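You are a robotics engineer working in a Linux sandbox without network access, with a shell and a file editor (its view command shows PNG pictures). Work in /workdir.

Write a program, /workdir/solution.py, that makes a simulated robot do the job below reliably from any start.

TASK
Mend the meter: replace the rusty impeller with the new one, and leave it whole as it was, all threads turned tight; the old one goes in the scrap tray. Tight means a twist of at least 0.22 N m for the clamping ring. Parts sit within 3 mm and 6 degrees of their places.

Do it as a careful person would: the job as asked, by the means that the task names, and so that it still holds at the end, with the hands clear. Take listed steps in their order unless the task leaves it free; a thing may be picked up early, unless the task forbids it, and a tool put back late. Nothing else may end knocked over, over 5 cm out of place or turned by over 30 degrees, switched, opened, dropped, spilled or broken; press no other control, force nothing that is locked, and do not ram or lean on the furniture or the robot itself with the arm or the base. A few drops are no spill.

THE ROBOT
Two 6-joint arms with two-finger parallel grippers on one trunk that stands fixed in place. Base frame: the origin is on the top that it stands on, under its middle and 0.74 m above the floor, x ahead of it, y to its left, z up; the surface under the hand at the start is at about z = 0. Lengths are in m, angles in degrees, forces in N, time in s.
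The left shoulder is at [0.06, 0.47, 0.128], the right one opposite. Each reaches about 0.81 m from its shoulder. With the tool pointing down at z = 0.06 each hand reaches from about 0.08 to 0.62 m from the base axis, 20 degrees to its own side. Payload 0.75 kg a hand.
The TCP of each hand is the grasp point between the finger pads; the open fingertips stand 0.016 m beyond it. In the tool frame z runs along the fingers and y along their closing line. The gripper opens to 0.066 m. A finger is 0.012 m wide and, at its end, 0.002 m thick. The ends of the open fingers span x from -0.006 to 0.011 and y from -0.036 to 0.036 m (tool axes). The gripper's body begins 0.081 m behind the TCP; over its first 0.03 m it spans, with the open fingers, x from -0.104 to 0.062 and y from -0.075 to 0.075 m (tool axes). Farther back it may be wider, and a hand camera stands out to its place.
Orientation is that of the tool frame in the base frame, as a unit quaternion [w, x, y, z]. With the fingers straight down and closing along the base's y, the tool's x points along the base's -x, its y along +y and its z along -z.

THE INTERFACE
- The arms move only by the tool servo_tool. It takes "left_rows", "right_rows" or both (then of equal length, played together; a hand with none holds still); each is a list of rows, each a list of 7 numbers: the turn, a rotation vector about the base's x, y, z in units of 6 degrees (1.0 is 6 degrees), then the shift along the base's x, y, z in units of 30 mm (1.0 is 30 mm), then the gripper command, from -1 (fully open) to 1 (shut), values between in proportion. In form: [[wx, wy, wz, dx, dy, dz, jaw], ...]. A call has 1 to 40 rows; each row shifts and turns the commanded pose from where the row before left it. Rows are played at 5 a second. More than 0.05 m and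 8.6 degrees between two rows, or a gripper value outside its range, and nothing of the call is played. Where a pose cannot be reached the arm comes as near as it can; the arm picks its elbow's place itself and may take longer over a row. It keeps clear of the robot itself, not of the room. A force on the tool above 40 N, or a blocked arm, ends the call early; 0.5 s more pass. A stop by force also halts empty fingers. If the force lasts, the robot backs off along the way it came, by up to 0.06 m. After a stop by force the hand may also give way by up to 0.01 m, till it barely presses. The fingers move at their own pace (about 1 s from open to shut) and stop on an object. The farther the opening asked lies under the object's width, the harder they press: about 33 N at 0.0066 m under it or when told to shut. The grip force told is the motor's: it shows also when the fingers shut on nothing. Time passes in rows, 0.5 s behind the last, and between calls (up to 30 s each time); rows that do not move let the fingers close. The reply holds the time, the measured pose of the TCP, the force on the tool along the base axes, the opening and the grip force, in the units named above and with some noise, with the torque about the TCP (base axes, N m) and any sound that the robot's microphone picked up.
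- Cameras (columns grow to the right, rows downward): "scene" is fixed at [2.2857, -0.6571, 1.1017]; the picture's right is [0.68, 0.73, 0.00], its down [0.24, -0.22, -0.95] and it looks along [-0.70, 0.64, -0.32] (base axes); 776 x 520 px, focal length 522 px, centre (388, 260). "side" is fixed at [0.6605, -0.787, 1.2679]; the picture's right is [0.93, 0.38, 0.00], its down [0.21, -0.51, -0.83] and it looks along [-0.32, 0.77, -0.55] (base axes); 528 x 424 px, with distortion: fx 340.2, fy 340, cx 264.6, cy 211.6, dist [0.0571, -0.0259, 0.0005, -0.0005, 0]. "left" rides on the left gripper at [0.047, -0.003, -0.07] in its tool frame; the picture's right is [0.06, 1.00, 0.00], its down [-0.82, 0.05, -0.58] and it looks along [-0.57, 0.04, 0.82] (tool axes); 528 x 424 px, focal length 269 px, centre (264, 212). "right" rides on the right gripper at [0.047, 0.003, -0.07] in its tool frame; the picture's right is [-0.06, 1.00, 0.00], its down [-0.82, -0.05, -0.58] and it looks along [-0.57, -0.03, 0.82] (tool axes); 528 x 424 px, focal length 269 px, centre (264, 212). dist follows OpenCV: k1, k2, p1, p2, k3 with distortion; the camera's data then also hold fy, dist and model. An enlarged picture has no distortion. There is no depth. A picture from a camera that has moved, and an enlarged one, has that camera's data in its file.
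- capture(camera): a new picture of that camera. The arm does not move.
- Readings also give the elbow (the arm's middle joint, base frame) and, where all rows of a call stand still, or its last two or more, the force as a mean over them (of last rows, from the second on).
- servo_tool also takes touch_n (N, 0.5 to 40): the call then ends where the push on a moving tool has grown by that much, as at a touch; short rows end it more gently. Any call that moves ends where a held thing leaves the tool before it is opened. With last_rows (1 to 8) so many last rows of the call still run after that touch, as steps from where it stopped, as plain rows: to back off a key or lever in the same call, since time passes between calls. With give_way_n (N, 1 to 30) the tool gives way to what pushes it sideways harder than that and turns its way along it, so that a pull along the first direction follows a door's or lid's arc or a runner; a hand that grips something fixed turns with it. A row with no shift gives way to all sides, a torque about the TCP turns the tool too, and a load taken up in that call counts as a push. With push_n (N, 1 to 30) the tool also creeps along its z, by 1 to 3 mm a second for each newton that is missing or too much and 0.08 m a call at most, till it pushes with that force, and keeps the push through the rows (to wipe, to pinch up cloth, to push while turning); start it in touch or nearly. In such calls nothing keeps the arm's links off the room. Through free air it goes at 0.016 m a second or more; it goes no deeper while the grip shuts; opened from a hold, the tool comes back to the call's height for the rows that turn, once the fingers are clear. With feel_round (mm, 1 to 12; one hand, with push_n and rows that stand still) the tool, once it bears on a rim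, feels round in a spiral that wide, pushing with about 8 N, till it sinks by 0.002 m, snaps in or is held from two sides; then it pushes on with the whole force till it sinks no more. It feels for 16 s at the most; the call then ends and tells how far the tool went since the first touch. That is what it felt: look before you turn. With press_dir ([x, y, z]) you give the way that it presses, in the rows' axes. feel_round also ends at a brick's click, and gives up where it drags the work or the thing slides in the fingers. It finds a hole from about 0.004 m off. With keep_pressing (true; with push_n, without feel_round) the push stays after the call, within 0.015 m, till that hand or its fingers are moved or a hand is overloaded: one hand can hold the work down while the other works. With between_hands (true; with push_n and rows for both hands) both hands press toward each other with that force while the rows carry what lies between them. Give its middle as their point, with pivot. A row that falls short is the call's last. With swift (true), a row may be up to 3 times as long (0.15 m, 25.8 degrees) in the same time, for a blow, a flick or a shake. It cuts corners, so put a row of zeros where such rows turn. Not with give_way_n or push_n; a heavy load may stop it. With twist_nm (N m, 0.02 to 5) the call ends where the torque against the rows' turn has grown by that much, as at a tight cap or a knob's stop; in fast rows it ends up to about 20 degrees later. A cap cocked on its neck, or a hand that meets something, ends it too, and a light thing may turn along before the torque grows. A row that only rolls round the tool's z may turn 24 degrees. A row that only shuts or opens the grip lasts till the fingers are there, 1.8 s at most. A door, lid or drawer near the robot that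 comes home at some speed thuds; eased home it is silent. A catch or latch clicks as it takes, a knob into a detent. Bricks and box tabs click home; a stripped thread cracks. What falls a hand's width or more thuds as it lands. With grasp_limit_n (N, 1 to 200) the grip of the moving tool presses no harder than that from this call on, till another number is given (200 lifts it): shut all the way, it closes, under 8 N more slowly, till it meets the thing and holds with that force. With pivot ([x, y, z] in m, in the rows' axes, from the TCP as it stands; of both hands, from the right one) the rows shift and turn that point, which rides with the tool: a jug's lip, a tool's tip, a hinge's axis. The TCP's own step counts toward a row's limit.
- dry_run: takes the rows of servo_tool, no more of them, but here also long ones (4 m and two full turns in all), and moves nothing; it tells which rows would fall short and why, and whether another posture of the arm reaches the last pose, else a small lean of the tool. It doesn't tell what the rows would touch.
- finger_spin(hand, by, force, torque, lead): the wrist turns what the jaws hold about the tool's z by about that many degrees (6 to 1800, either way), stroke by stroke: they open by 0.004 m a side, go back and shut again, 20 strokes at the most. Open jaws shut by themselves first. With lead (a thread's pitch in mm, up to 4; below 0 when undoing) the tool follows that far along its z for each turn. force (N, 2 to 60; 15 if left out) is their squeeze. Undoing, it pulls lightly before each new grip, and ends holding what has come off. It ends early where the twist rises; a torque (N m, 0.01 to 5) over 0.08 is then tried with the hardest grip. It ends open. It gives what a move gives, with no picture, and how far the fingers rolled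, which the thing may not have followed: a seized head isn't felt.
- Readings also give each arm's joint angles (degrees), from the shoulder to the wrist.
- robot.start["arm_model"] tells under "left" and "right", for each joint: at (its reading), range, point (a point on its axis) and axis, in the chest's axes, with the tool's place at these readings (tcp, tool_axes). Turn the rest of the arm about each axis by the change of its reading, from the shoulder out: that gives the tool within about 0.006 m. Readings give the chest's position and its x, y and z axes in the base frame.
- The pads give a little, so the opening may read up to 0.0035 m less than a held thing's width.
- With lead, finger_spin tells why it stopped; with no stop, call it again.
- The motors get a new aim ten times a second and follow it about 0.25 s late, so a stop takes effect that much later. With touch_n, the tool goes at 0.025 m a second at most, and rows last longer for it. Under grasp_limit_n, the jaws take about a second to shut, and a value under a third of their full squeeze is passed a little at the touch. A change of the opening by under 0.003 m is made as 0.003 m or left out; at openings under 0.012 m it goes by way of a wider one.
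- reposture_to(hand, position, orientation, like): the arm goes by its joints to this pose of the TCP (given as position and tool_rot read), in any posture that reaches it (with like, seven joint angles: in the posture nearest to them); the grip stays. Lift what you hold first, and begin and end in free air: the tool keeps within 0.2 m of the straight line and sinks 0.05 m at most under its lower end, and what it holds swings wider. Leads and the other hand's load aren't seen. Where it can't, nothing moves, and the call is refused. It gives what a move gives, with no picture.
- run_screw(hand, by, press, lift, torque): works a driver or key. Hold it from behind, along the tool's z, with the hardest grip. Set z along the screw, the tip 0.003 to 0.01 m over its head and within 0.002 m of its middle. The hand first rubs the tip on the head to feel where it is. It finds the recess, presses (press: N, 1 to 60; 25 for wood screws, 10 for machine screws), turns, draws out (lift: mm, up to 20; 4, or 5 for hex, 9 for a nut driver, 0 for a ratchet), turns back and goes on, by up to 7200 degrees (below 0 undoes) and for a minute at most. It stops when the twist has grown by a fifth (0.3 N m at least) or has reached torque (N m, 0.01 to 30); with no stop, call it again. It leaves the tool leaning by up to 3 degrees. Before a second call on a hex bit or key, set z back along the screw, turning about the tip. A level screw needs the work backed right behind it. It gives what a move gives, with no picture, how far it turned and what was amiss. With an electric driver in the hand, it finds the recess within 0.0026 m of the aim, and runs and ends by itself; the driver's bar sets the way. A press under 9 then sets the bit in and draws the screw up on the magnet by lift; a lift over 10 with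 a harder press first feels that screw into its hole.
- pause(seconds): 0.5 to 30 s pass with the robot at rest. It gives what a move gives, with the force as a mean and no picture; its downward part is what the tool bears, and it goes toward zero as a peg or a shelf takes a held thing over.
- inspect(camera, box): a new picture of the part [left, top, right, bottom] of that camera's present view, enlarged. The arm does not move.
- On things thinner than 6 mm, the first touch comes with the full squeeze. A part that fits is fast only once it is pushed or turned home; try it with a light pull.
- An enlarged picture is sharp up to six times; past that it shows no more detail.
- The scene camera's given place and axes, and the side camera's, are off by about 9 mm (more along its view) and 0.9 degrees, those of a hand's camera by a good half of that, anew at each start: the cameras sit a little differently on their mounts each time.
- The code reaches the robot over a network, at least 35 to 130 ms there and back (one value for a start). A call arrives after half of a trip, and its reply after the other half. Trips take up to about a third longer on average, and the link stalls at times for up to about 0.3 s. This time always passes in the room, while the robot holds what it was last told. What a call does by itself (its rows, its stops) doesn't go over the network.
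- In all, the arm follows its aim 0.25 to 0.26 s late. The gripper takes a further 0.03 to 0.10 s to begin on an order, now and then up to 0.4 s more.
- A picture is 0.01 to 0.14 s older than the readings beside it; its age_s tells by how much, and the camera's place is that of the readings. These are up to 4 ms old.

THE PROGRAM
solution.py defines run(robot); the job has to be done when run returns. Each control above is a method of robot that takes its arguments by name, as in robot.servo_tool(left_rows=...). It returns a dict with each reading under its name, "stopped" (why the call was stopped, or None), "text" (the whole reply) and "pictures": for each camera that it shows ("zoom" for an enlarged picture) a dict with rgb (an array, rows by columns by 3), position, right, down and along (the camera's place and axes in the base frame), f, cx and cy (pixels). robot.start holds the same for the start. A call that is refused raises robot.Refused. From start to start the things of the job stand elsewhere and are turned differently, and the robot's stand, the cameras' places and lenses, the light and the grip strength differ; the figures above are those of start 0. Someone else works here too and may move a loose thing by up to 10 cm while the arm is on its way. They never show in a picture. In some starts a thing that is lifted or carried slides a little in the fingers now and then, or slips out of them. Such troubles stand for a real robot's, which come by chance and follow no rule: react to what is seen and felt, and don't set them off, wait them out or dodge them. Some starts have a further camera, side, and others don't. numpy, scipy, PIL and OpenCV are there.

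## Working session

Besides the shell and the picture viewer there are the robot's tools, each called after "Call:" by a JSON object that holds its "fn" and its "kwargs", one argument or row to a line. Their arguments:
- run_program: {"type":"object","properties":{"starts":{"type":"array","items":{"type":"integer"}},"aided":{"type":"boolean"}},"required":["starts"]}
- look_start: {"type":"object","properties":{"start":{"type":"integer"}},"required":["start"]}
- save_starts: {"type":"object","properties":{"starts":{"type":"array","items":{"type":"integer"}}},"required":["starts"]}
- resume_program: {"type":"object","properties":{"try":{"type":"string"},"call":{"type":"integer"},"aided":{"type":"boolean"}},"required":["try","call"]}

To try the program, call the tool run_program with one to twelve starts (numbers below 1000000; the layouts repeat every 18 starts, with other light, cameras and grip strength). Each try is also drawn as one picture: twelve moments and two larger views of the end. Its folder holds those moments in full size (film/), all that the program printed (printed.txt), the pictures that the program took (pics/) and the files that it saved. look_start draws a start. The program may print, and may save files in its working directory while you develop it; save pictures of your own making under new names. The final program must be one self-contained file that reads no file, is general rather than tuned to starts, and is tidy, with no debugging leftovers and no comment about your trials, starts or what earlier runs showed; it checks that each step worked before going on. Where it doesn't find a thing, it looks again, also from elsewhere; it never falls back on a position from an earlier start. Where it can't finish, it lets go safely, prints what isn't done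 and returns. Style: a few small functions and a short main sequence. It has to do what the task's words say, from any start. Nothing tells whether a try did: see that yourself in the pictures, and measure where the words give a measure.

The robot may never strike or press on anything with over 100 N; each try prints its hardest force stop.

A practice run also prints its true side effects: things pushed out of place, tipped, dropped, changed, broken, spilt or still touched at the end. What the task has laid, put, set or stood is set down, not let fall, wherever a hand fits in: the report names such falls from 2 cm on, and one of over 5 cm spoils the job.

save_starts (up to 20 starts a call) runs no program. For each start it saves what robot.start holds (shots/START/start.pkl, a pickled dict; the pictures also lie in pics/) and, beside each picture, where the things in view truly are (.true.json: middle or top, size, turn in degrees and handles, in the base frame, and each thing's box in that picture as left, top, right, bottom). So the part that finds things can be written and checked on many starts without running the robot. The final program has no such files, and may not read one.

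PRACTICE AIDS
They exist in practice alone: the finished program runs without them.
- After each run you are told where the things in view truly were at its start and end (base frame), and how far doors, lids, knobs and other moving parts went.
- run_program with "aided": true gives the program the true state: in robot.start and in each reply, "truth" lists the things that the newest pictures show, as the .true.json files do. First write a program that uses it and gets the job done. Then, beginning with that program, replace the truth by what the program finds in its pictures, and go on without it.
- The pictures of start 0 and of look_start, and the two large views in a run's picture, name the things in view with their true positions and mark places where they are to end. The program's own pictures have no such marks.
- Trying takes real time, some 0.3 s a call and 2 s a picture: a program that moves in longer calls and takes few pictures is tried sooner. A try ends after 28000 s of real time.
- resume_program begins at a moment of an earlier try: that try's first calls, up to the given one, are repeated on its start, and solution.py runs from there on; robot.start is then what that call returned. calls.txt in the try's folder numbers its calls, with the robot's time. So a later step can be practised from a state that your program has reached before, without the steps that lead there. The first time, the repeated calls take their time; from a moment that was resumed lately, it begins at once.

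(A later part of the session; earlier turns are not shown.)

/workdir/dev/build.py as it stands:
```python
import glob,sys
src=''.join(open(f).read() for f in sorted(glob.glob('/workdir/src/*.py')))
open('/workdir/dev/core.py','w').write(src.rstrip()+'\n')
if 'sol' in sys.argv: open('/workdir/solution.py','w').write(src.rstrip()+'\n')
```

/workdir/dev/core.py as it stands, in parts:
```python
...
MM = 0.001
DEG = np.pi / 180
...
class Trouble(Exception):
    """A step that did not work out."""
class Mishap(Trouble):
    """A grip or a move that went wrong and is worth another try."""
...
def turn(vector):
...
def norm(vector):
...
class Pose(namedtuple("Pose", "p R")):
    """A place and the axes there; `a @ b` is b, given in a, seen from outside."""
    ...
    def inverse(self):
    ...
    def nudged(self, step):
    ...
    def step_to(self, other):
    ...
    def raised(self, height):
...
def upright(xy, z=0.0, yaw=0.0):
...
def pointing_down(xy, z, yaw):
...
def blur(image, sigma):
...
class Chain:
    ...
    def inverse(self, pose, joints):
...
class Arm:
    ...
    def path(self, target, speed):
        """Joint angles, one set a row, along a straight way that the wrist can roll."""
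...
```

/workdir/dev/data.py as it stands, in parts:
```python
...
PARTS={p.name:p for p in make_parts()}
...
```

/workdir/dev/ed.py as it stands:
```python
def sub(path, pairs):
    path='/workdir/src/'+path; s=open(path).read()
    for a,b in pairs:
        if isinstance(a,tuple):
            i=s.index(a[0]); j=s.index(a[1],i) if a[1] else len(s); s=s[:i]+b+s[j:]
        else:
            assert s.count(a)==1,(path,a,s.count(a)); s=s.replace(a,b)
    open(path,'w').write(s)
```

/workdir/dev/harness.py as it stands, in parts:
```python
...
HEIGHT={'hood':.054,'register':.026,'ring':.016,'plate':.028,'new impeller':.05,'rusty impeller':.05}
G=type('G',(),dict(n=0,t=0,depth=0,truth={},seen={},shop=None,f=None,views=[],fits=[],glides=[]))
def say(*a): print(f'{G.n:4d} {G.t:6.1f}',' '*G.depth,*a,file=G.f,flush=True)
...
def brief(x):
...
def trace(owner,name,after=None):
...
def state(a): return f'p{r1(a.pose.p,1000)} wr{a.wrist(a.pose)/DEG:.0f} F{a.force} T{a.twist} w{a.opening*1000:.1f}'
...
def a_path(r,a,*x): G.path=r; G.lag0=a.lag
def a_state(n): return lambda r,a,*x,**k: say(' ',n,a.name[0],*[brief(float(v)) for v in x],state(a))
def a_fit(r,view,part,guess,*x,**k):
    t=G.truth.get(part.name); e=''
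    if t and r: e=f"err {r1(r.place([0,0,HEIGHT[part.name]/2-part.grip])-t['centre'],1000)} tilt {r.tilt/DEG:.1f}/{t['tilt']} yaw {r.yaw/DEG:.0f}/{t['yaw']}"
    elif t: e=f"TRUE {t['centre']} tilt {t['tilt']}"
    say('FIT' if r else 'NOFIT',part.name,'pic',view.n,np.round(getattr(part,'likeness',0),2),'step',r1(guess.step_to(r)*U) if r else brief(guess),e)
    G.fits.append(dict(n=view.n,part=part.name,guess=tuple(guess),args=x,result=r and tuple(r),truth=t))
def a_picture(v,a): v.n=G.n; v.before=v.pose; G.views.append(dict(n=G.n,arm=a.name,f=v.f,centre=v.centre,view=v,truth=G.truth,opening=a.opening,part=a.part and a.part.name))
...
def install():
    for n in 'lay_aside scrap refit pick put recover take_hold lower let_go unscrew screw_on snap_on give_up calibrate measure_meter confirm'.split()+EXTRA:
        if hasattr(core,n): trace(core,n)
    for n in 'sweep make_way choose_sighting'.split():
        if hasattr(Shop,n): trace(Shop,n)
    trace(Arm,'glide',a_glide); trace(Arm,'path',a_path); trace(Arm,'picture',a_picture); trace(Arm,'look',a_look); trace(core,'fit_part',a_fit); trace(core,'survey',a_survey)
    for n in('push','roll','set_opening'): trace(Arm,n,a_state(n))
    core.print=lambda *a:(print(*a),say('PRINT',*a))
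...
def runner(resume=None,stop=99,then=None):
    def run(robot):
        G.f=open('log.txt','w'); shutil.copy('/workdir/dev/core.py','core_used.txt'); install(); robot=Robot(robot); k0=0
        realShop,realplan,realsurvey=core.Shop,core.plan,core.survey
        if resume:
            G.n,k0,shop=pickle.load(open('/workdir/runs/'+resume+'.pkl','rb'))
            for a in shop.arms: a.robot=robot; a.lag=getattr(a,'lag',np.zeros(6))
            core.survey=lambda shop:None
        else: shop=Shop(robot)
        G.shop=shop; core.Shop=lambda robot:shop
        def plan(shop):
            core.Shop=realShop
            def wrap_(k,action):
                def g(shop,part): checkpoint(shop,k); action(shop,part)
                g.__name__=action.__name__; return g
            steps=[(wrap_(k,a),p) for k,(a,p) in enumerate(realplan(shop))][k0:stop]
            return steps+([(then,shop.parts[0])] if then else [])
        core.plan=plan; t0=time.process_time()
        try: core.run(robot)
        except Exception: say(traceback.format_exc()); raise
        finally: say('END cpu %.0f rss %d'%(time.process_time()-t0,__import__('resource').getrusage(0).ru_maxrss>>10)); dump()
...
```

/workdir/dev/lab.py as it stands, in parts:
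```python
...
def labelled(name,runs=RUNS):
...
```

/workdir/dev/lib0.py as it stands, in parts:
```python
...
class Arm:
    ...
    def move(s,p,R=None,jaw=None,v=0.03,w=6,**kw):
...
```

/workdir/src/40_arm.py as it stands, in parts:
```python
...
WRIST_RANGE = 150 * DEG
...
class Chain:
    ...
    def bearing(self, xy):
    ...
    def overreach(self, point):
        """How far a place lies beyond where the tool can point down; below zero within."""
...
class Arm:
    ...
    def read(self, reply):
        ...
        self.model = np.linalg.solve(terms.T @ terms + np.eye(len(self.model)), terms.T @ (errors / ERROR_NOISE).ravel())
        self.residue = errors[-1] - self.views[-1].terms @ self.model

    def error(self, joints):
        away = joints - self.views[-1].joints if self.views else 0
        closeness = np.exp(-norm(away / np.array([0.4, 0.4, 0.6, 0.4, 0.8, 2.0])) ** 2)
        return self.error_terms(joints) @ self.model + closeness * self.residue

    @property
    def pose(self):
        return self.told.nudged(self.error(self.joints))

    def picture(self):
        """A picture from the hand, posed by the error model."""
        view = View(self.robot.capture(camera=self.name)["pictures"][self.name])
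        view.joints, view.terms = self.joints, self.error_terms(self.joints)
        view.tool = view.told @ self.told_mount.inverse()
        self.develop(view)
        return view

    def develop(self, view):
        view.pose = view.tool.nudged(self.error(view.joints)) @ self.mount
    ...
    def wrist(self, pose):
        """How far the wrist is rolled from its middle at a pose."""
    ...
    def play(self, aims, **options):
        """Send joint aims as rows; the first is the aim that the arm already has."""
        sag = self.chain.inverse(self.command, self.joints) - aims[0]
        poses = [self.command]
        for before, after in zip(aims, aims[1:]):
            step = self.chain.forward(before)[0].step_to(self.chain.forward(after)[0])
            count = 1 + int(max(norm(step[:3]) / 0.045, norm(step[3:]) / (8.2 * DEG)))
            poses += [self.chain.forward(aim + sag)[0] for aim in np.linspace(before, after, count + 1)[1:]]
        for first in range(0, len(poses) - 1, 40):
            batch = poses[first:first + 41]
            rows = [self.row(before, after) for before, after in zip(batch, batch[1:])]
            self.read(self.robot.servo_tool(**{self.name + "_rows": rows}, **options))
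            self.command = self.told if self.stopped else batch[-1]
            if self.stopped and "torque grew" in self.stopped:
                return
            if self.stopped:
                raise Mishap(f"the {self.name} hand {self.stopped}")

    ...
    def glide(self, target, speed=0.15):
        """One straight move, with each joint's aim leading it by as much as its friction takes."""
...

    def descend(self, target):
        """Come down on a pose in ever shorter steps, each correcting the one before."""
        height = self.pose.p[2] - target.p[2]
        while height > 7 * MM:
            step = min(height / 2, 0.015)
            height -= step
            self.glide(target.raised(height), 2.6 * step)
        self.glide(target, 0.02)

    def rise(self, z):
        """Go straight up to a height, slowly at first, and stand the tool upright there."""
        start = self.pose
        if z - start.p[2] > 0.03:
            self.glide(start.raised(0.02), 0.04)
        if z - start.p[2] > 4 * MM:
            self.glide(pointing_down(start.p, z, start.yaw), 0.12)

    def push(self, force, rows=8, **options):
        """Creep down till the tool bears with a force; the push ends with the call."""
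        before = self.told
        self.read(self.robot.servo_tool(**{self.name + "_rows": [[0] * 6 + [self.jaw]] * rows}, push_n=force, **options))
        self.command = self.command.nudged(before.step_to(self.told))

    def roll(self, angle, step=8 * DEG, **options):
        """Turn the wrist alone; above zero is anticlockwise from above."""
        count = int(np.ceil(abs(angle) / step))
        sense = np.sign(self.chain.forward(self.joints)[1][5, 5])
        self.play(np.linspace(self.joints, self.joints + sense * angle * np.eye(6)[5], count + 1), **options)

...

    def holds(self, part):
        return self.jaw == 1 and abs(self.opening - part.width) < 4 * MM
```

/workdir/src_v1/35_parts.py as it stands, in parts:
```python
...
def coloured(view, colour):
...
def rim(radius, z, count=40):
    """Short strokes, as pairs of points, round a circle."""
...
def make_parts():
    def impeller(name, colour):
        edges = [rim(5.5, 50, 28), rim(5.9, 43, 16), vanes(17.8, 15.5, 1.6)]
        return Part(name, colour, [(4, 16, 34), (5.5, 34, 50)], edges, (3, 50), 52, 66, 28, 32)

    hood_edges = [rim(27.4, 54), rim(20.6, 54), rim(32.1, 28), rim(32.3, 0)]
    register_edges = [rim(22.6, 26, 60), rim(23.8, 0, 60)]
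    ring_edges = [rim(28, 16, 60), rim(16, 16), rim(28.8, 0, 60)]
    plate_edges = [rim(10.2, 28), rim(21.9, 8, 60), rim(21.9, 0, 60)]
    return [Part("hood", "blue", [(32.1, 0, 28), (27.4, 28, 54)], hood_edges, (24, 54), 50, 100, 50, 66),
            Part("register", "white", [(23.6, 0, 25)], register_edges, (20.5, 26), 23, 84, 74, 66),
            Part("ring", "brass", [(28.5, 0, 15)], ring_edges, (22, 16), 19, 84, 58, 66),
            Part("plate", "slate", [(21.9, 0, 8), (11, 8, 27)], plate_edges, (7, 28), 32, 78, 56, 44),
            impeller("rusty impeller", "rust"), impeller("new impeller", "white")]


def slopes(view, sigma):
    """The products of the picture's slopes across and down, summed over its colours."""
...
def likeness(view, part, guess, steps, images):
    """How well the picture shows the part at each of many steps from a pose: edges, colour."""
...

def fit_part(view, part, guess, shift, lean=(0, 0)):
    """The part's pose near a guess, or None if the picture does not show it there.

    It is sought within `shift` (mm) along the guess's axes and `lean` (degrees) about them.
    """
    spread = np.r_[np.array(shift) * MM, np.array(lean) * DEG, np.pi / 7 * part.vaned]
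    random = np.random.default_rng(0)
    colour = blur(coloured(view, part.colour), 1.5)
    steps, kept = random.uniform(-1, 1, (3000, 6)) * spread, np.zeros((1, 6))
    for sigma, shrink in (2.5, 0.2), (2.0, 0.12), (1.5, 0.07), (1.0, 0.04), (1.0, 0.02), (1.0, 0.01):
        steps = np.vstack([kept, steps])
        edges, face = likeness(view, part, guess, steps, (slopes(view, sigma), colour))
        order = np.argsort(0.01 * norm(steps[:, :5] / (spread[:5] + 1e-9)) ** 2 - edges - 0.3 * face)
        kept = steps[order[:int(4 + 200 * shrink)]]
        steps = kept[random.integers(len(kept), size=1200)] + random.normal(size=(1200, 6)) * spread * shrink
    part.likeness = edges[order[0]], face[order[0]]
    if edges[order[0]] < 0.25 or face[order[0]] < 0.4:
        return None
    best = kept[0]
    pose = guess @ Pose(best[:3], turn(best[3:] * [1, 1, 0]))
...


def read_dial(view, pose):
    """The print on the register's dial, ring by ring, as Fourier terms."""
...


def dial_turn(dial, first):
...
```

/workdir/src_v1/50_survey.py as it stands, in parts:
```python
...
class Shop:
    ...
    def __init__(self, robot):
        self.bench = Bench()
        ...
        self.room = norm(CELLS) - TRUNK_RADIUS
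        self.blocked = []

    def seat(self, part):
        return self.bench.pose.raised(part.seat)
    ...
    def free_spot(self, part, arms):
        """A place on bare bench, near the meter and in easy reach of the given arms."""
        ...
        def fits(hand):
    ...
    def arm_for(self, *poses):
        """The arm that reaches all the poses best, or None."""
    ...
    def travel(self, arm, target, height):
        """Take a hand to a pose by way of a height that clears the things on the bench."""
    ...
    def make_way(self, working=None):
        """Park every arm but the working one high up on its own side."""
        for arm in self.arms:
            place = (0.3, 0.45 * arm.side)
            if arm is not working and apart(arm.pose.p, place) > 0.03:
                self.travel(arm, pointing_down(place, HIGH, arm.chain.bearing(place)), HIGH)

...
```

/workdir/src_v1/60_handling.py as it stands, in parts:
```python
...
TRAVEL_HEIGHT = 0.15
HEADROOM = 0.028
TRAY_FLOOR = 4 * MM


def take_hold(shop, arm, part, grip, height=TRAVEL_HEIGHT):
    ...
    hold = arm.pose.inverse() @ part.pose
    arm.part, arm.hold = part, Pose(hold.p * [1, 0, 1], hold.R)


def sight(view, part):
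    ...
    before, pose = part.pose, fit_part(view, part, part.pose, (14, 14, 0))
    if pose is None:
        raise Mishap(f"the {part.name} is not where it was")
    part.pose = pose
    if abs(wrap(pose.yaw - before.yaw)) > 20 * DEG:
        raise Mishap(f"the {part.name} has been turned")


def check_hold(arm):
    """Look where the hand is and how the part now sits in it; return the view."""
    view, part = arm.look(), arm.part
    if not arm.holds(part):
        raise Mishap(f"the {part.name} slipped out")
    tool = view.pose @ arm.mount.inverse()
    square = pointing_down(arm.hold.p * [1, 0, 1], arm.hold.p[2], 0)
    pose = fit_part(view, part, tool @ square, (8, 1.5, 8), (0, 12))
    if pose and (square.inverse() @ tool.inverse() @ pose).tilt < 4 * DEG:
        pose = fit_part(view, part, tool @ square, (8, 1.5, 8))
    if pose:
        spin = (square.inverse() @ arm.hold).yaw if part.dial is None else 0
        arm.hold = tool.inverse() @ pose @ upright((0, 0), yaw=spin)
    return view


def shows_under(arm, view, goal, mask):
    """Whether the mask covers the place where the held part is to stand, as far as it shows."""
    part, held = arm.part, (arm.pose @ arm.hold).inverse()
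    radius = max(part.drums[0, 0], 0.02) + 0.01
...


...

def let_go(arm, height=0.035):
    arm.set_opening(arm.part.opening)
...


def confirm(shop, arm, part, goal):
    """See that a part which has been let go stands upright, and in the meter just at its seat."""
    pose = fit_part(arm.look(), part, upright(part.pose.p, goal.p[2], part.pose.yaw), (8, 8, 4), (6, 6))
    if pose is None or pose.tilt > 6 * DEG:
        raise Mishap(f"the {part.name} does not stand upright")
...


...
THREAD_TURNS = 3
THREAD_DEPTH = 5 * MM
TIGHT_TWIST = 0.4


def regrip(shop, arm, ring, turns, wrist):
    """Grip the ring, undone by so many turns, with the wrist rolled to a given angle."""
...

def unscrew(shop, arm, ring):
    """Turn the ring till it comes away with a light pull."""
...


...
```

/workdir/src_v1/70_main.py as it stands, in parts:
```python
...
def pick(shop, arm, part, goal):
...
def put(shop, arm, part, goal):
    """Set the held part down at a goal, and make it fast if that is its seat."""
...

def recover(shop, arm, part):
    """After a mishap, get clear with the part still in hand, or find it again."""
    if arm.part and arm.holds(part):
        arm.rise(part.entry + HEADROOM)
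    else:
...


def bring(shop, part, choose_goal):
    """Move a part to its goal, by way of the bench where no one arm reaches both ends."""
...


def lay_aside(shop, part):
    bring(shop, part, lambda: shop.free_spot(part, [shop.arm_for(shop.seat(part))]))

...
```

View /workdir/my/t.png

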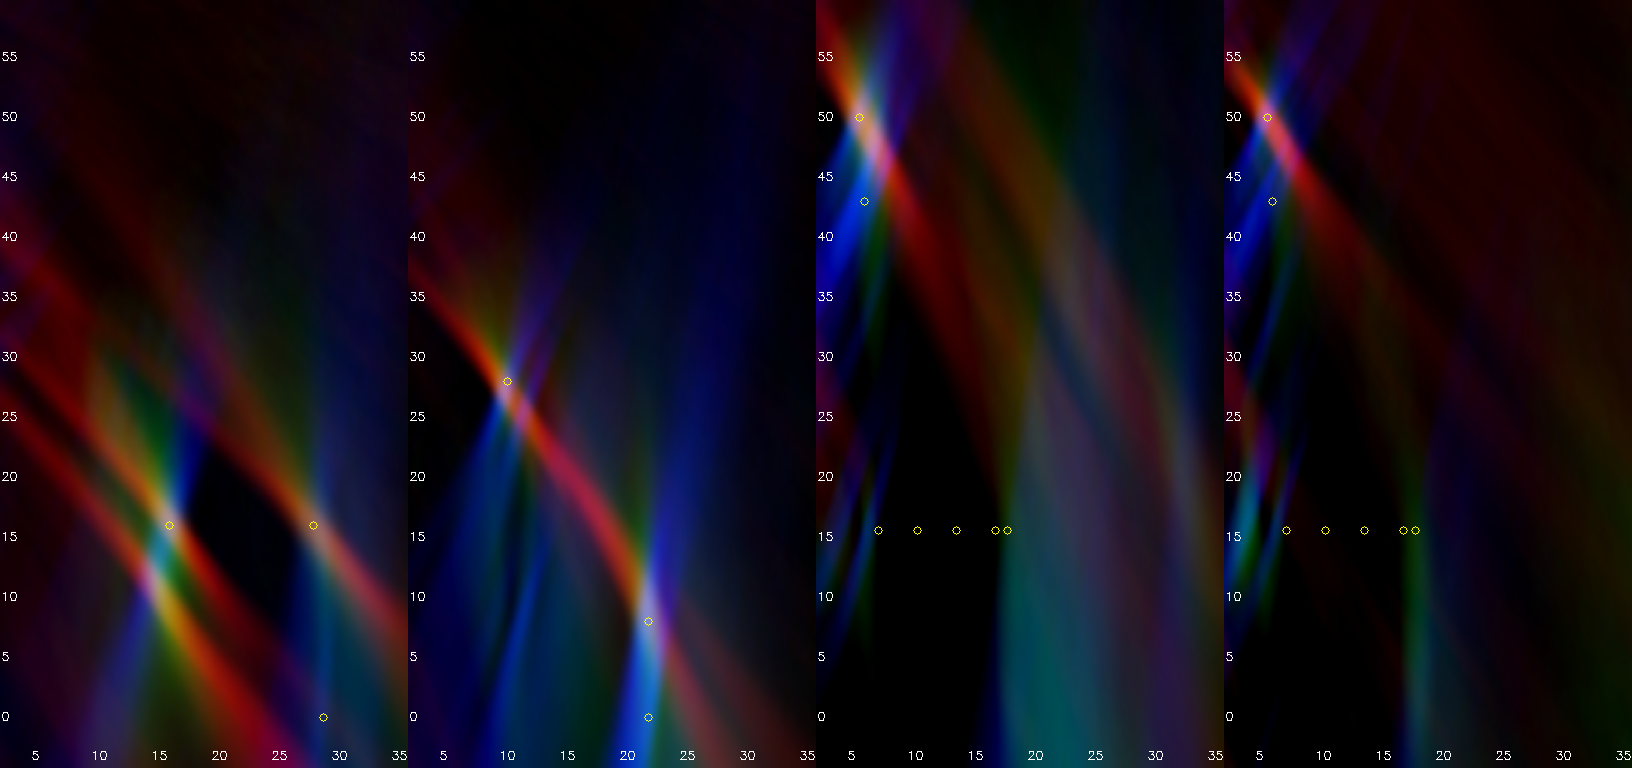

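```bash
cd /workdir; cat > /tmp/e.py <<'EOF'
import sys; sys.path.insert(0,'/workdir/dev')
from ed import sub
sub('35_parts.py',[
("ring_edges = [rim(28, 16, 60), rim(16, 16), rim(28.8, 0, 60)]","ring_edges = [rim(28.3, 15.8, 60), rim(16, 16), rim(28.7, 1, 60)]"),
("plate_edges = [rim(10.2, 28), rim(21.9, 8, 60), rim(21.9, 0, 60)]","plate_edges = [rim(10, 27.7), rim(11.4, 25.8), rim(11.5, 8.7), rim(21.8, 9, 60), rim(21.8, 2)]"),
("[(21.9, 0, 8), (11, 8, 27)]","[(21.8, 2, 8.5), (11, 8.5, 25.5)]"),
("[rim(5.5, 50, 28), rim(5.9, 43, 16), vanes","[rim(5.5, 50, 28), rim(6, 43, 16), rim(3.9, 16.5, 12), vanes"),
("[(4, 16, 34), (5.5, 34, 50)]","[(3.8, 17, 42), (5.5, 42, 50)]"),
])
EOF
python3 /tmp/e.py; python3 dev/build.py; cd dev; cat > ev.py <<'EOF'
from lab import *
for name in sys.argv[1:]:
    p=PARTS[name]; V=labelled(name); E={}
    for v in V:
        if v.held:
            g=pointing_down((0,0),0,0); h=v.tool.inverse()@v.true; g=v.tool@pointing_down((h.p[0],0),h.p[2],0); args=((8,1.5,8),(0,12))
        else: g=v.true; args=((8,8,4),(6,6))
        a=fit_part(v,p,g,*args); sa=p.likeness[0]; b=fit_part(v,p,g,args[0]); sb=p.likeness[0]
        if a is None or b is None: print('NOFIT',v.run,v.n); continue
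        ea,eb=(g.inverse()@a),(g.inverse()@b); k='held' if v.held else 'meter' if v.inmeter else 'bench'
        E.setdefault(k,[]).append([*ea.p*1000,a.tilt/DEG,*eb.p*1000,sa,sa-sb])
    for k,e in E.items():
        e=np.array(e); print(name,k,len(e),'\n  mean',e.mean(0).round(2),'\n  std ',e.std(0).round(2),'\n  max ',abs(e).max(0).round(2),'minscore',e[:,7].min().round(2))
EOF
(python3 ev.py ring plate hood > /tmp/a.txt & python3 ev.py "new impeller" "rusty impeller" register > /tmp/b.txt; wait); cat /tmp/a.txt /tmp/b.txt
```

```text
ring held 38 
  mean [-0.04  0.01 -0.2   1.21  0.   -0.04 -0.11  0.4   0.  ] 
  std  [0.33 0.32 0.73 0.82 0.33 0.28 0.55 0.03 0.  ] 
  max  [0.99 0.86 1.83 3.89 0.97 0.77 1.2  0.47 0.02] minscore 0.34
ring bench 30 
  mean [-0.04 -0.05  0.56  3.07  0.08 -0.02  0.32  0.47  0.02] 
  std  [0.45 0.51 1.08 1.83 0.25 0.31 0.78 0.03 0.01] 
  max  [1.29 1.15 2.31 6.12 0.71 0.94 1.65 0.54 0.06] minscore 0.4
ring meter 9 
  mean [-0.06 -0.24 -0.02  2.49 -0.12 -0.14 -0.08  0.45  0.01] 
  std  [0.5  0.32 0.65 1.14 0.24 0.34 0.68 0.04 0.01] 
  max  [1.01 0.83 1.15 4.42 0.75 1.08 1.32 0.51 0.04] minscore 0.4
plate held 36 
  mean [ 0.24 -0.04 -0.59  0.55  0.34 -0.05 -0.64  0.54  0.  ] 
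  std  [0.28 0.14 0.55 0.38 0.23 0.15 0.53 0.06 0.  ] 
  max  [0.79 0.33 1.64 1.77 1.05 0.33 1.87 0.63 0.02] minscore 0.44
plate bench 30 
  mean [ 0.04 -0.15 -0.54  0.67 -0.01 -0.05 -0.62  0.53  0.  ] 
  std  [0.28 0.27 1.23 0.36 0.28 0.21 1.09 0.03 0.  ] 
  max  [0.55 0.81 2.95 1.47 0.53 0.59 2.67 0.57 0.01] minscore 0.48
hood held 40 
  mean [ 0.25 -0.05 -0.63  0.54  0.33 -0.05 -0.63  0.72  0.01] 
  std  [0.34 0.11 0.57 0.32 0.31 0.12 0.56 0.03 0.01] 
  max  [0.91 0.35 1.85 1.29 0.86 0.37 1.8  0.78 0.06] minscore 0.67
hood bench 28 
  mean [ 0.03 -0.02 -0.21  0.42  0.04 -0.03 -0.21  0.74  0.  ] 
  std  [0.1  0.06 0.25 0.32 0.09 0.06 0.26 0.01 0.  ] 
  max  [0.23 0.15 0.71 1.33 0.24 0.26 0.78 0.77 0.03] minscore 0.72
hood meter 10 
  mean [-0.03 -0.07 -0.    0.55 -0.05 -0.03 -0.03  0.67  0.  ] 
  std  [0.17 0.21 0.82 0.36 0.14 0.17 0.85 0.01 0.  ] 
  max  [0.29 0.64 1.65 1.4  0.3  0.45 1.38 0.69 0.01] minscore 0.64
new impeller bench 20 
  mean [ 0.09 -0.07  0.42  0.81 -0.09 -0.13  0.77  0.55  0.01] 
  std  [0.31 0.41 0.66 0.35 0.14 0.28 0.86 0.03 0.01] 
  max  [0.82 0.88 2.   1.71 0.29 0.52 2.02 0.61 0.02] minscore 0.51
new impeller held 19 
  mean [ 0.58 -0.16 -0.61  1.16  0.15 -0.1   0.27  0.52 -0.  ] 
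  std  [0.56 0.18 0.83 1.42 0.72 0.22 0.68 0.04 0.01] 
  max  [1.76 0.46 2.3  6.99 2.88 0.53 1.44 0.6  0.05] minscore 0.43
new impeller meter 12 
  mean [ 0.09  0.03  0.    1.   -0.08 -0.12  0.48  0.53  0.01] 
  std  [0.45 0.83 1.39 0.44 0.13 0.23 0.75 0.04 0.01] 
  max  [0.92 1.86 2.6  2.15 0.38 0.43 1.62 0.59 0.05] minscore 0.47
rusty impeller held 21 
  mean [ 0.39  0.1  -0.49  0.68 -0.05  0.12  0.06  0.53  0.  ] 
  std  [0.8  0.11 1.43 0.37 0.47 0.1  1.05 0.03 0.01] 
  max  [1.85 0.35 3.56 1.47 1.19 0.31 2.69 0.59 0.02] minscore 0.47
rusty impeller bench 13 
  mean [ 0.   -0.42 -0.13  0.88  0.07  0.2   0.38  0.48  0.01] 
  std  [0.23 0.32 0.87 0.42 0.35 0.21 1.23 0.02 0.01] 
  max  [0.61 1.16 2.46 1.84 1.23 0.57 3.45 0.54 0.02] minscore 0.45
register held 38 
  mean [-0.14  0.02 -0.29  1.66  0.16  0.03 -0.35  0.6   0.01] 
  std  [0.75 0.12 0.53 1.37 0.22 0.14 0.49 0.03 0.01] 
  max  [1.67 0.29 1.38 3.97 0.77 0.37 1.34 0.66 0.05] minscore 0.53
register bench 28 
  mean [0.58 0.43 2.04 2.51 0.09 0.13 1.46 0.69 0.04] 
  std  [1.21 0.61 0.71 1.43 0.44 0.18 0.41 0.02 0.03] 
  max  [2.29 1.76 3.13 4.02 1.18 0.41 2.2  0.72 0.1 ] minscore 0.66
register meter 9 
  mean [0.5  0.47 1.75 2.16 0.28 0.18 1.2  0.69 0.03] 
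  std  [1.07 0.57 0.74 1.27 0.57 0.26 0.62 0.02 0.03] 
  max  [1.74 1.48 2.44 3.31 1.6  0.86 2.24 0.71 0.07] minscore 0.67
```

```bash
cd /workdir/dev; python3 lab.py register hood
```

```text
register 75 38
  r 23.75 z -0.5 [ 0.65  0.21 -0.  ]
  r 24.5 z 4.5 [0.6  0.19 0.05]
  r 24.5 z 12.0 [0.35 0.2  0.06]
  r 21.5 z 17.5 [0.37 0.1  0.11]
  r 23.75 z 24.5 [0.46 0.45 0.68]
  r 22.5 z 26.0 [0.43 0.42 0.67]
hood 78 40
  r 31.75 z -2.0 [0.57 0.21 0.55]
  r 29.0 z 3.0 [0.36 0.21 0.58]
  r 26.5 z 8.0 [0.25 0.22 0.55]
  r 32.75 z 10.5 [0.55 0.22 0.18]
  r 31.0 z 15.5 [0.53 0.15 0.19]
  r 27.0 z 23.0 [0.47 0.19 0.27]
  r 24.75 z 26.5 [0.23 0.19 0.3 ]
  r 32.0 z 30.0 [0.71 0.35 0.22]
  r 28.25 z 39.0 [0.43 0.22 0.35]
  r 33.25 z 41.5 [0.41 0.13 0.34]
  r 26.0 z 45.5 [0.39 0.12 0.51]
  r 27.25 z 53.5 [0.52 0.48 0.76]
  r 20.5 z 54.0 [0.77 0.75 0.8 ]
  r 22.0 z 59.0 [0.56 0.13 0.41]
```

View /workdir/my/t.png

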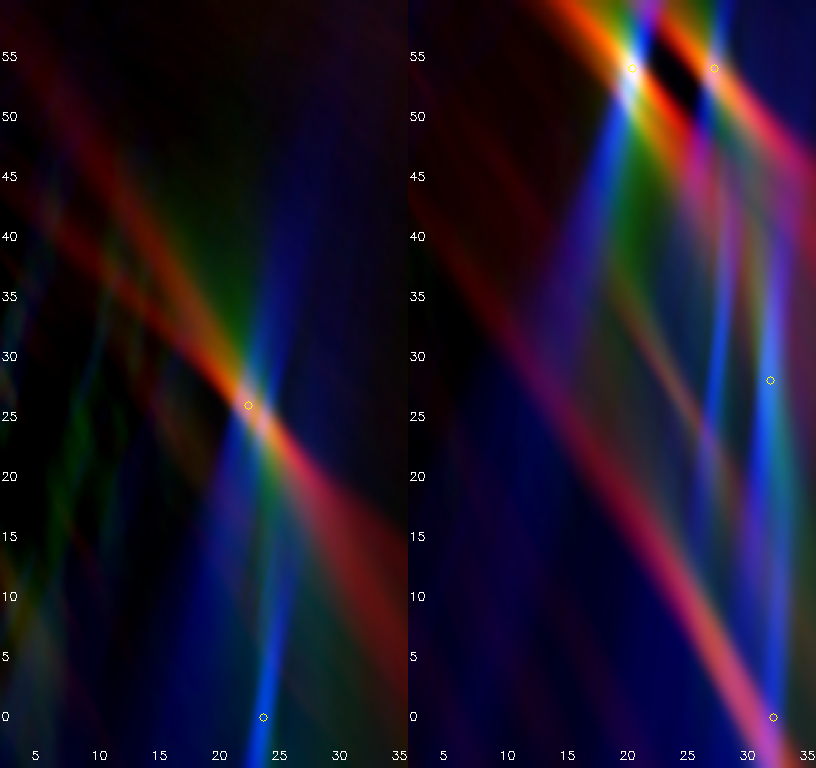

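```bash
cd /workdir; grep -h -B3 -A8 "snap_on" runs/024_start1/log.txt | cut -c1-150; sed -n '/screw_on/,/confirm/p' runs/024_start4/log.txt | grep -v "glide\|look" | cut -c1-150
```

```text
 437  617.7       glide r miss [ 0.2  0.  -0.7 -0.2  0.2  0.1] p[244.9  -3.4 105.9] wr-8 F[0.6 0.8 2.7] T0.0 w54.1
 438  618.7       glide r miss [ 0.1  0.2  0.8 -0.2  0.2  0.2] p[244.8  -3.3 100.7] wr-8 F[1.9 1.  5. ] T0.08 w54.1
 439  619.8       glide r miss [ 0.1  0.8  5.5  0.2  0.  -0.2] p[244.8  -2.6 100.4] wr-9 F[ 2.5  5.5 12.2] T0.1 w54.1
 439  619.8    snap_on right
 440  620.7       press r 12 p[244.8  -2.6 100.4] wr-9 F[-0.5  0.1 13.8] T0.03 w54.1
 441  621.6       press r 16 p[244.8  -2.5 100.3] wr-9 F[ 1.3  2.4 17.2] T0.05 w54.1
 442  622.6       press r 20 p[244.6  -2.5 100.2] wr-9 F[ 1.1  3.7 21.7] T0.12 w54.1
 443  623.6      !! None | heard snap
 443  623.6       press r 24 p[244.7  -3.2  99.2] wr-9 F[-0.6 -2.5 24.9] T0.11 w54.1
 443  623.6    let_go right 0.045
 444  624.4      !! stopped in row 1 (right hand): the force on the tool passed its limit at 42 N (the readings are from after the stop); the commande
 444  624.4      XX Mishap the right hand stopped in row 1 (right hand): the force on the tool passed its limit at 42 N (the readings are from after t
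--
 481  669.0       glide r miss [ 0.3 -0.4  0.5  0.3  0.1 -0.2] p[244.8  -4.2 107.8] wr7 F[1.2 0.8 3.3] T0.08 w54.1
 482  670.0       glide r miss [ 0.3 -0.3  0.5  0.3  0.1 -0.1] p[244.8  -4.2 101.2] wr7 F[0.6 2.  5. ] T0.1 w54.1
 483  670.9       glide r miss [ 0.6  0.6  5.3  0.4 -0.4 -0.1] p[245.   -3.2 101. ] wr7 F[ 2.1  5.2 12.9] T0.0 w54.1
 483  670.9    snap_on right
 484  671.9       press r 12 p[245.  -3. 101.] wr7 F[-0.6 -2.  11.1] T0.03 w54.1
 485  672.8       press r 16 p[244.9  -3.  100.9] wr7 F[-1.3 -3.4 15.4] T-0.02 w54.1
 486  673.8      !! None | heard snap
 486  673.8       press r 20 p[244.8  -3.2  99.6] wr7 F[ 2.2  5.1 24.4] T0.14 w54.1
 486  673.8    let_go right 0.045
 487  674.9       set_opening r 0.066 p[247.6  -6.4  93.2] wr7 F[ 4.4  4.5 20.2] T0.11 w65.8
 488  676.3       glide r miss [ 2.6  7.7 19.6  2.8 -1.  -0.1] p[250.2   1.3 132.8] wr7 F[ 0.6  0.3 -4. ] T0.06 w66.0
 489  677.0       glide r miss [-0.6  0.8  0.6  0.2 -0.2 -0.2] p[246.9  -5.7 138.8] wr7 F[ -5.3 -11.7  -3.4] T-0.03 w66.0
 326  469.3    screw_on left ring
 328  487.5       roll l -5.236 0.08727 p[244.   -0.3  77.5] wr-149 F[ 2.6 -3.1 11.3] T0.12 w57.3
 328  487.5     let_go left
 329  488.7        set_opening l 0.066 p[243.2   0.5  71.9] wr-149 F[ 1.3 -2.7  3.4] T0.1 w66.0
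 331  490.8     take_hold left ring ([0. 0. 0.] y-8 t0.0) 0.11
 331  490.8        set_opening l 0.066 p[242.8  -0.1 106.5] wr-150 F[ 0.2  0.6 -5.2] T-0.02 w66.0
 340  507.9        set_opening l 0 p[243.3  -0.5  78.8] wr150 F[-3.3  4.1  1.6] T0.1 w57.3
 342  524.0       roll l -5.232 0.08727 p[244.   -0.3  77.5] wr-150 F[  2.8 -12.4   3.6] T0.14 w57.3
 342  524.0     let_go left
 343  525.2        set_opening l 0.066 p[243.1   1.2  76.7] wr-150 F[ 1.  -2.7  0.1] T0.06 w66.0
 345  527.3     take_hold left ring ([0. 0. 0.] y-8 t0.0) 0.1111
 345  527.3        set_opening l 0.066 p[244.3   1.5 111.1] wr-151 F[-0.7  0.  -5.2] T-0.11 w66.0
 354  544.1        set_opening l 0 p[243.7  -0.   79.1] wr150 F[-0.9  2.7  3.2] T-0.09 w56.6
 356  560.1       roll l -5.238 0.08727 p[243.5   0.1  77.8] wr-150 F[ 3.8 -8.4  3.5] T0.11 w56.6
 356  560.1     let_go left
 357  561.4        set_opening l 0.066 p[243.    1.   77.1] wr-150 F[ 2.  -4.9  1.9] T-0.01 w66.0
 359  563.5     take_hold left ring ([0. 0. 0.] y-8 t0.0) 0.1121
 359  563.5        set_opening l 0.066 p[243.7  -0.1 112.1] wr-150 F[-0.7  1.4 -4.8] T0.07 w66.0
 368  580.2        set_opening l 0 p[243.7   0.5  75.8] wr150 F[ 3.  -8.3  5. ] T0.07 w57.3
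 369  590.6      !! stopped in row 37 (left hand): the torque grew by the amount asked; the commanded pose is now the measured one | heard None
 369  590.6       roll l -5.235 0.08727 p[243.2   1.6  75.1] wr-29 F[ 1.5 -0.2  0. ] T-0.43 w56.6
 370  591.5       roll l -0.02618 p[243.2   1.6  75.1] wr-29 F[ 2.  -6.9  3.2] T0.2 w56.6
 371  592.3       roll l -0.02618 p[243.3   1.5  75. ] wr-30 F[ 1.3 -6.   2.9] T0.41 w56.6
 372  593.2       roll l -0.02618 p[243.3   1.5  75. ] wr-31 F[ 0.2 -0.7  0. ] T0.46 w56.6
 373  594.0       roll l -0.02618 p[243.3   1.6  75. ] wr-33 F[ 0.6 -4.8  2.2] T0.48 w56.6
 374  594.8       roll l -0.02618 p[243.3   1.5  75. ] wr-34 F[ 0.1 -1.6 -0.1] T0.5 w56.6
 375  595.7       roll l -0.02618 p[243.4   1.5  75. ] wr-35 F[ 0.7 -2.8  0.8] T0.57 w56.6
 375  595.7    let_go left 0.045
 376  596.9       set_opening l 0.066 p[243.8   1.7  74.9] wr-37 F[ 2.  -4.7  0.8] T0.08 w66.0
 378  599.2    confirm left ring ([243.1   0.1  77. ] y89 t0.0)
```

```bash
cd /workdir; cat > /tmp/e.py <<'EOF'
import sys; sys.path.insert(0,'/workdir/dev')
from ed import sub
sub('35_parts.py',[
("register_edges = [rim(22.6, 26, 60), rim(23.8, 0, 60)]","register_edges = [rim(22.5, 26), rim(23.75, 24.5), rim(23.8, 0, 60)]"),
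("[(23.6, 0, 25)]","[(23.6, 0, 24)]"),
("rim(32.1, 28), rim(32.3, 0)]","rim(32.1, 29), rim(32.3, 0)]"),
("ring_edges, (22, 16)","ring_edges, (19.5, 16)"),
(("def fit_part(","def read_dial("),'''def best_fit(view, part, guess, shift, lean):
    """How much the picture looks like the part at its best pose near a guess, and that pose."""
    spread = np.r_[np.array(shift) * MM, np.array(lean) * DEG, np.pi / 7 * part.vaned]
    random = np.random.default_rng(0)
    colour = blur(coloured(view, part.colour), 1.5)
    steps, kept = random.uniform(-1, 1, (3000, 6)) * spread, np.zeros((1, 6))
    for sigma, shrink in (2.5, 0.2), (2.0, 0.12), (1.5, 0.07), (1.0, 0.04), (1.0, 0.02), (1.0, 0.01):
        steps = np.vstack([kept, steps])
        edges, face = likeness(view, part, guess, steps, (slopes(view, sigma), colour))
        order = np.argsort(0.01 * norm(steps[:, :5] / (spread[:5] + 1e-9)) ** 2 - edges - 0.3 * face)
        kept = steps[order[:int(4 + 200 * shrink)]]
        steps = kept[random.integers(len(kept), size=1200)] + random.normal(size=(1200, 6)) * spread * shrink
    return edges[order[0]] * (face[order[0]] > 0.4), guess @ Pose(kept[0, :3], turn(kept[0, 3:] * [1, 1, 0]))


def fit_part(view, part, guess, shift, lean=(0, 0)):
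    """The part's pose near a guess, or None if the picture does not show it there.

    It is sought within `shift` (mm) along the guess's axes and `lean` (degrees)
    about them; a lean counts only where it fits clearly better than none.
    """
    score, pose = best_fit(view, part, guess, shift, (0, 0))
    if any(lean):
        leaning = best_fit(view, part, guess, shift, lean)
        score, pose = leaning if leaning[0] > score + 0.06 else (score, pose)
    if score < 0.28:
        return None
    return pose if part.dial is None else pose @ upright([0, 0], yaw=dial_turn(read_dial(view, pose), part.dial))


'''),
])
sub('40_arm.py',[
(("    def descend(self, target):","    def rise("),'''    def descend(self, target, stride=0.015):
        """Come down on a pose in ever shorter steps, each correcting the last, unless something is in the way."""
        height = self.pose.p[2] - target.p[2]
        while height > 0:
            step = min(height / 2, stride) if height > 7 * MM else height
            height -= step
            self.glide(target.raised(height), 2.6 * step)
            if self.pose.p[2] - target.p[2] > height + 2.5 * MM and self.force[2] > 6.5:
                return

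'''),
(("    def push(self, force","    def roll("),'''    def push(self, force, rows=8, **options):
        """Creep down, or ease up, till the tool bears with a force."""
        before, still = self.told, [[0] * 6 + [self.jaw]] * rows
        self.read(self.robot.servo_tool(**{self.name + "_rows": still}, push_n=force, press_dir=[0, 0, -1], **options))
        self.command = self.told if self.stopped else self.command.nudged(before.step_to(self.told))
        self.lag = self.lag * (not self.stopped)

'''),
("""            self.command = self.told if self.stopped else batch[-1]
""","""            self.command = self.told if self.stopped else batch[-1]
            self.lag = self.lag * (not self.stopped)
"""),
("""raise Mishap(f"the {self.name} hand {self.stopped}")""","""raise Mishap(self.stopped.split(";")[0])"""),
("""    def holds(self, part):""","""    @property
    def load(self):
        \"\"\"The pose of the part in the hand.\"\"\"
        return self.pose @ self.hold

    def holds(self, part):"""),
])
sub('50_survey.py',[
("        self.blocked = []\n","        self.blocked = []\n        self.working = None\n"),
("""        for arm in self.arms:
            place = (0.3, 0.45 * arm.side)
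""","""        self.working = working
        for arm in self.arms:
            place = (0.3, 0.45 * arm.side)
"""),
])
sub('60_handling.py',[
("TRAY_FLOOR = 4 * MM\n","TRAY_FLOOR = 4 * MM\nLIGHT_PUSH = 3\n"),
("""    if pose is None:
        raise Mishap(f"the {part.name} is not where it was")
""","""    if pose is None:
        part.misses.append(before.p)
        raise Mishap(f"the {part.name} is not where it was")
"""),
("    arm.part, arm.hold = part, Pose(hold.p * [1, 0, 1], hold.R)\n","    arm.part, arm.hold, part.misses = part, Pose(hold.p * [1, 0, 1], hold.R), []\n"),
("""    pose = fit_part(view, part, tool @ square, (8, 1.5, 8), (0, 12))
    if pose and (square.inverse() @ tool.inverse() @ pose).tilt < 4 * DEG:
        pose = fit_part(view, part, tool @ square, (8, 1.5, 8))
""","""    pose = fit_part(view, part, tool @ square, (8, 1.5, 8), (0, 16))
"""),
("(arm.pose @ arm.hold).inverse()","arm.load.inverse()"),
(("    check_hold(arm)\n    arm.descend(goal @","def let_go("),'''    check_hold(arm)
    arm.descend(goal @ arm.hold.inverse(), 8 * MM if into_meter else 15 * MM)
    arm.push(LIGHT_PUSH, 5)
    for attempt in range(3 * into_meter):
        if arm.load.p[2] - goal.p[2] > 2.5 * MM or (part.name == "ring" and not attempt):
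            arm.push(5, 1, feel_round=4)
            arm.push(LIGHT_PUSH, 5)
    part.pose = arm.load
    if not arm.holds(part) or part.pose.p[2] - goal.p[2] > (2.5 if into_meter else 8) * MM:
        raise Mishap(f"the {part.name} does not go down")


'''),
("""(8, 8, 4), (6, 6))
    if pose is None or pose.tilt > 6 * DEG:""","""(8, 8, 4), (8, 8))
    if pose is None or pose.tilt > 6 * DEG:"""),
("TIGHT_TWIST = 0.4\n","AIMED_TWIST = 0.4\nLEAST_TWIST = 0.28\n"),
(("def unscrew(",None),'''def comes_away(arm):
    """Whether what the hand holds follows a light pull."""
    start = arm.pose
    arm.glide(start.raised(0.012), 0.03)
    return arm.pose.p[2] - start.p[2] > 7 * MM


def unscrew(shop, arm, ring):
    """Turn the ring till it comes away."""
    shop.travel(arm, pointing_down(ring.pose.p, 0.13, arm.chain.bearing(ring.pose.p) - WRIST_RANGE), TRAVEL_HEIGHT)
    for stroke in range(8):
        turns = stroke * WRIST_RANGE / np.pi
        regrip(shop, arm, ring, turns, -WRIST_RANGE)
        arm.roll(2 * WRIST_RANGE)
        if turns > THREAD_TURNS - 1 and comes_away(arm):
            return
    raise Trouble("the ring does not come off")


def turn_on(arm, loose):
    """One clockwise stroke, in small steps wherever the twist rises; whether the ring came tight."""
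    for _ in range(6):
        arm.roll(min(-WRIST_RANGE - arm.wrist(arm.pose), -DEG), 5 * DEG, twist_nm=0.15)
        if not arm.stopped:
            loose.append(arm.twist)
            break
        for _ in range(10):
            arm.roll(-1.5 * DEG)
            if arm.twist >= np.median(loose) + AIMED_TWIST:
                break
        if arm.twist >= np.median(loose) + LEAST_TWIST:
            return True
        if arm.wrist(arm.pose) < -WRIST_RANGE:
            break
    return False


def screw_on(shop, arm, ring):
    """Run the held ring down its thread till it is tight."""
    turns, loose = 0, [0.15]
    for stroke in range(7):
        start = arm.wrist(arm.pose)
        tight = turn_on(arm, loose)
        turns += (start - arm.wrist(arm.pose)) / (2 * np.pi)
        if not arm.holds(ring):
            raise Mishap("the ring slipped out")
        if tight and turns > THREAD_TURNS - 0.75:
            return
        if tight:
            arm.roll(2 * np.pi * min(turns, 0.8))
            raise Mishap("the ring jams on its thread")
        if stroke == 0 and comes_away(arm):
            break
        regrip(shop, arm, ring, THREAD_TURNS - turns, WRIST_RANGE)
    raise Mishap("the ring does not catch its thread")


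def snap_on(arm):
    """Press the held hood down ever harder till it snaps home, and ease off."""
    for force in range(15, 34, 6):
        if not any("snap" in sound for sound in arm.sounds):
            arm.push(force)
    arm.push(1)
    if not any("snap" in sound for sound in arm.sounds):
        raise Mishap("the hood does not snap home")
'''),
])
sub('70_main.py',[
("def recover(shop, arm, part):\n","def recover(shop, part):\n"),
("""    if arm.part and arm.holds(part):
        arm.rise(part.entry""","""    arm = shop.working
    if arm.part and arm.holds(part):
        arm.rise(part.entry"""),
(("def bring(","def lay_aside("),'''def move(shop, part, goal):
    """Take a part to its goal, or else to where the other arm can reach it; whether it got there."""
    high = [upright(pose.p, part.entry + HEADROOM) for pose in (part.pose, goal)]
    arm = next((arm for arm in shop.arms if arm.part), None) or shop.arm_for(*high) or shop.arm_for(high[0])
    if arm is None:
        raise Trouble(f"the {part.name} is out of reach")
    direct = arm.chain.overreach(high[1].p) < 0
    goal = goal if direct else shop.free_spot(part, shop.arms)
    if arm.part is None:
        pick(shop, arm, part, goal)
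    put(shop, arm, part, goal)
    return direct


def bring(shop, part, choose_goal):
    """Move a part to its goal, trying again after each mishap."""
    upset = False
    for _ in range(8):
        try:
            if upset:
                recover(shop, part)
            upset = False
            if move(shop, part, choose_goal()):
                return
        except Mishap as mishap:
            print("Trying again:", mishap)
            upset = True
    raise Trouble(f"the {part.name} could not be moved")


'''),
])
EOF
python3 /tmp/e.py; python3 dev/build.py
python3 - <<'EOF'
p='/workdir/dev/harness.py'; s=open(p).read()
s=s.replace("np.round(getattr(part,'likeness',0),2)","np.round(G.scores,2)")
s=s.replace("    G.fits.append(dict(","    G.scores=[]\n    G.fits.append(dict(")
s=s.replace("glides=[]","glides=[],scores=[]").replace("trace(Arm,'path',a_path);","trace(Arm,'path',a_path); trace(core,'best_fit',lambda r,*a:G.scores.append(r[0]));")
s=s.replace("def a_state(n): return lambda r,a,*x,**k: say(' ',n,a.name[0],*[brief(float(v)) for v in x],state(a))","def a_state(n): return lambda r,a,*x,**k: say(' ',n,a.name[0],*[brief(float(v)) for v in x],*k,state(a))")
s=s.replace("a.lag=getattr(a,'lag',np.zeros(6))\n","a.lag=getattr(a,'lag',np.zeros(6))\n            for p,q in zip(shop.parts,make_parts()): p.edges,p.drums,p.face=q.edges,q.drums,q.face\n")
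open(p,'w').write(s)
EOF
cat > solution.py <<'EOF'
import sys; sys.path.insert(0,'/workdir/dev')
from harness import *
run=runner('024_start7/ck7')
EOF
```

```text
(no output)
```

Call:
{"fn": "resume_program", "kwargs": {
  "try": "024_start7",
  "call": 297,
  "aided": true
}}

```text
start 7: the program ran to its end; ended at 845 s after 227 calls; force stops 0; side effects: none; picture: runs/029_start7/film.png
truly, at the start (base frame, m): new impeller middle [0.141, -0.071, 0.025], turned 142.0 degrees; meter register middle [0.245, 0.0, 0.087], turned 90.0 degrees; meter hood middle [0.245, 0.0, 0.077], turned 90.0 degrees; scrap top [0.02, 0.14, 0.004], turned 90.0 degrees; scrap tray middle [0.02, 0.14, 0.015], turned 90.0 degrees
truly, at the end (base frame, m): sealing plate middle [0.245, 0.0, 0.07], turned 44.0 degrees; meter register middle [0.245, 0.0, 0.087], turned 91.0 degrees; clamping ring middle [0.245, 0.0, 0.066], turned -51.0 degrees; meter hood middle [0.245, 0.0, 0.077], turned 89.0 degrees; rusty impeller middle [0.011, 0.139, 0.029], turned 90.0 degrees; scrap top [0.02, 0.14, 0.004], turned 90.0 degrees
Trying again: the hood is not where it was
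The meter is mended.
```

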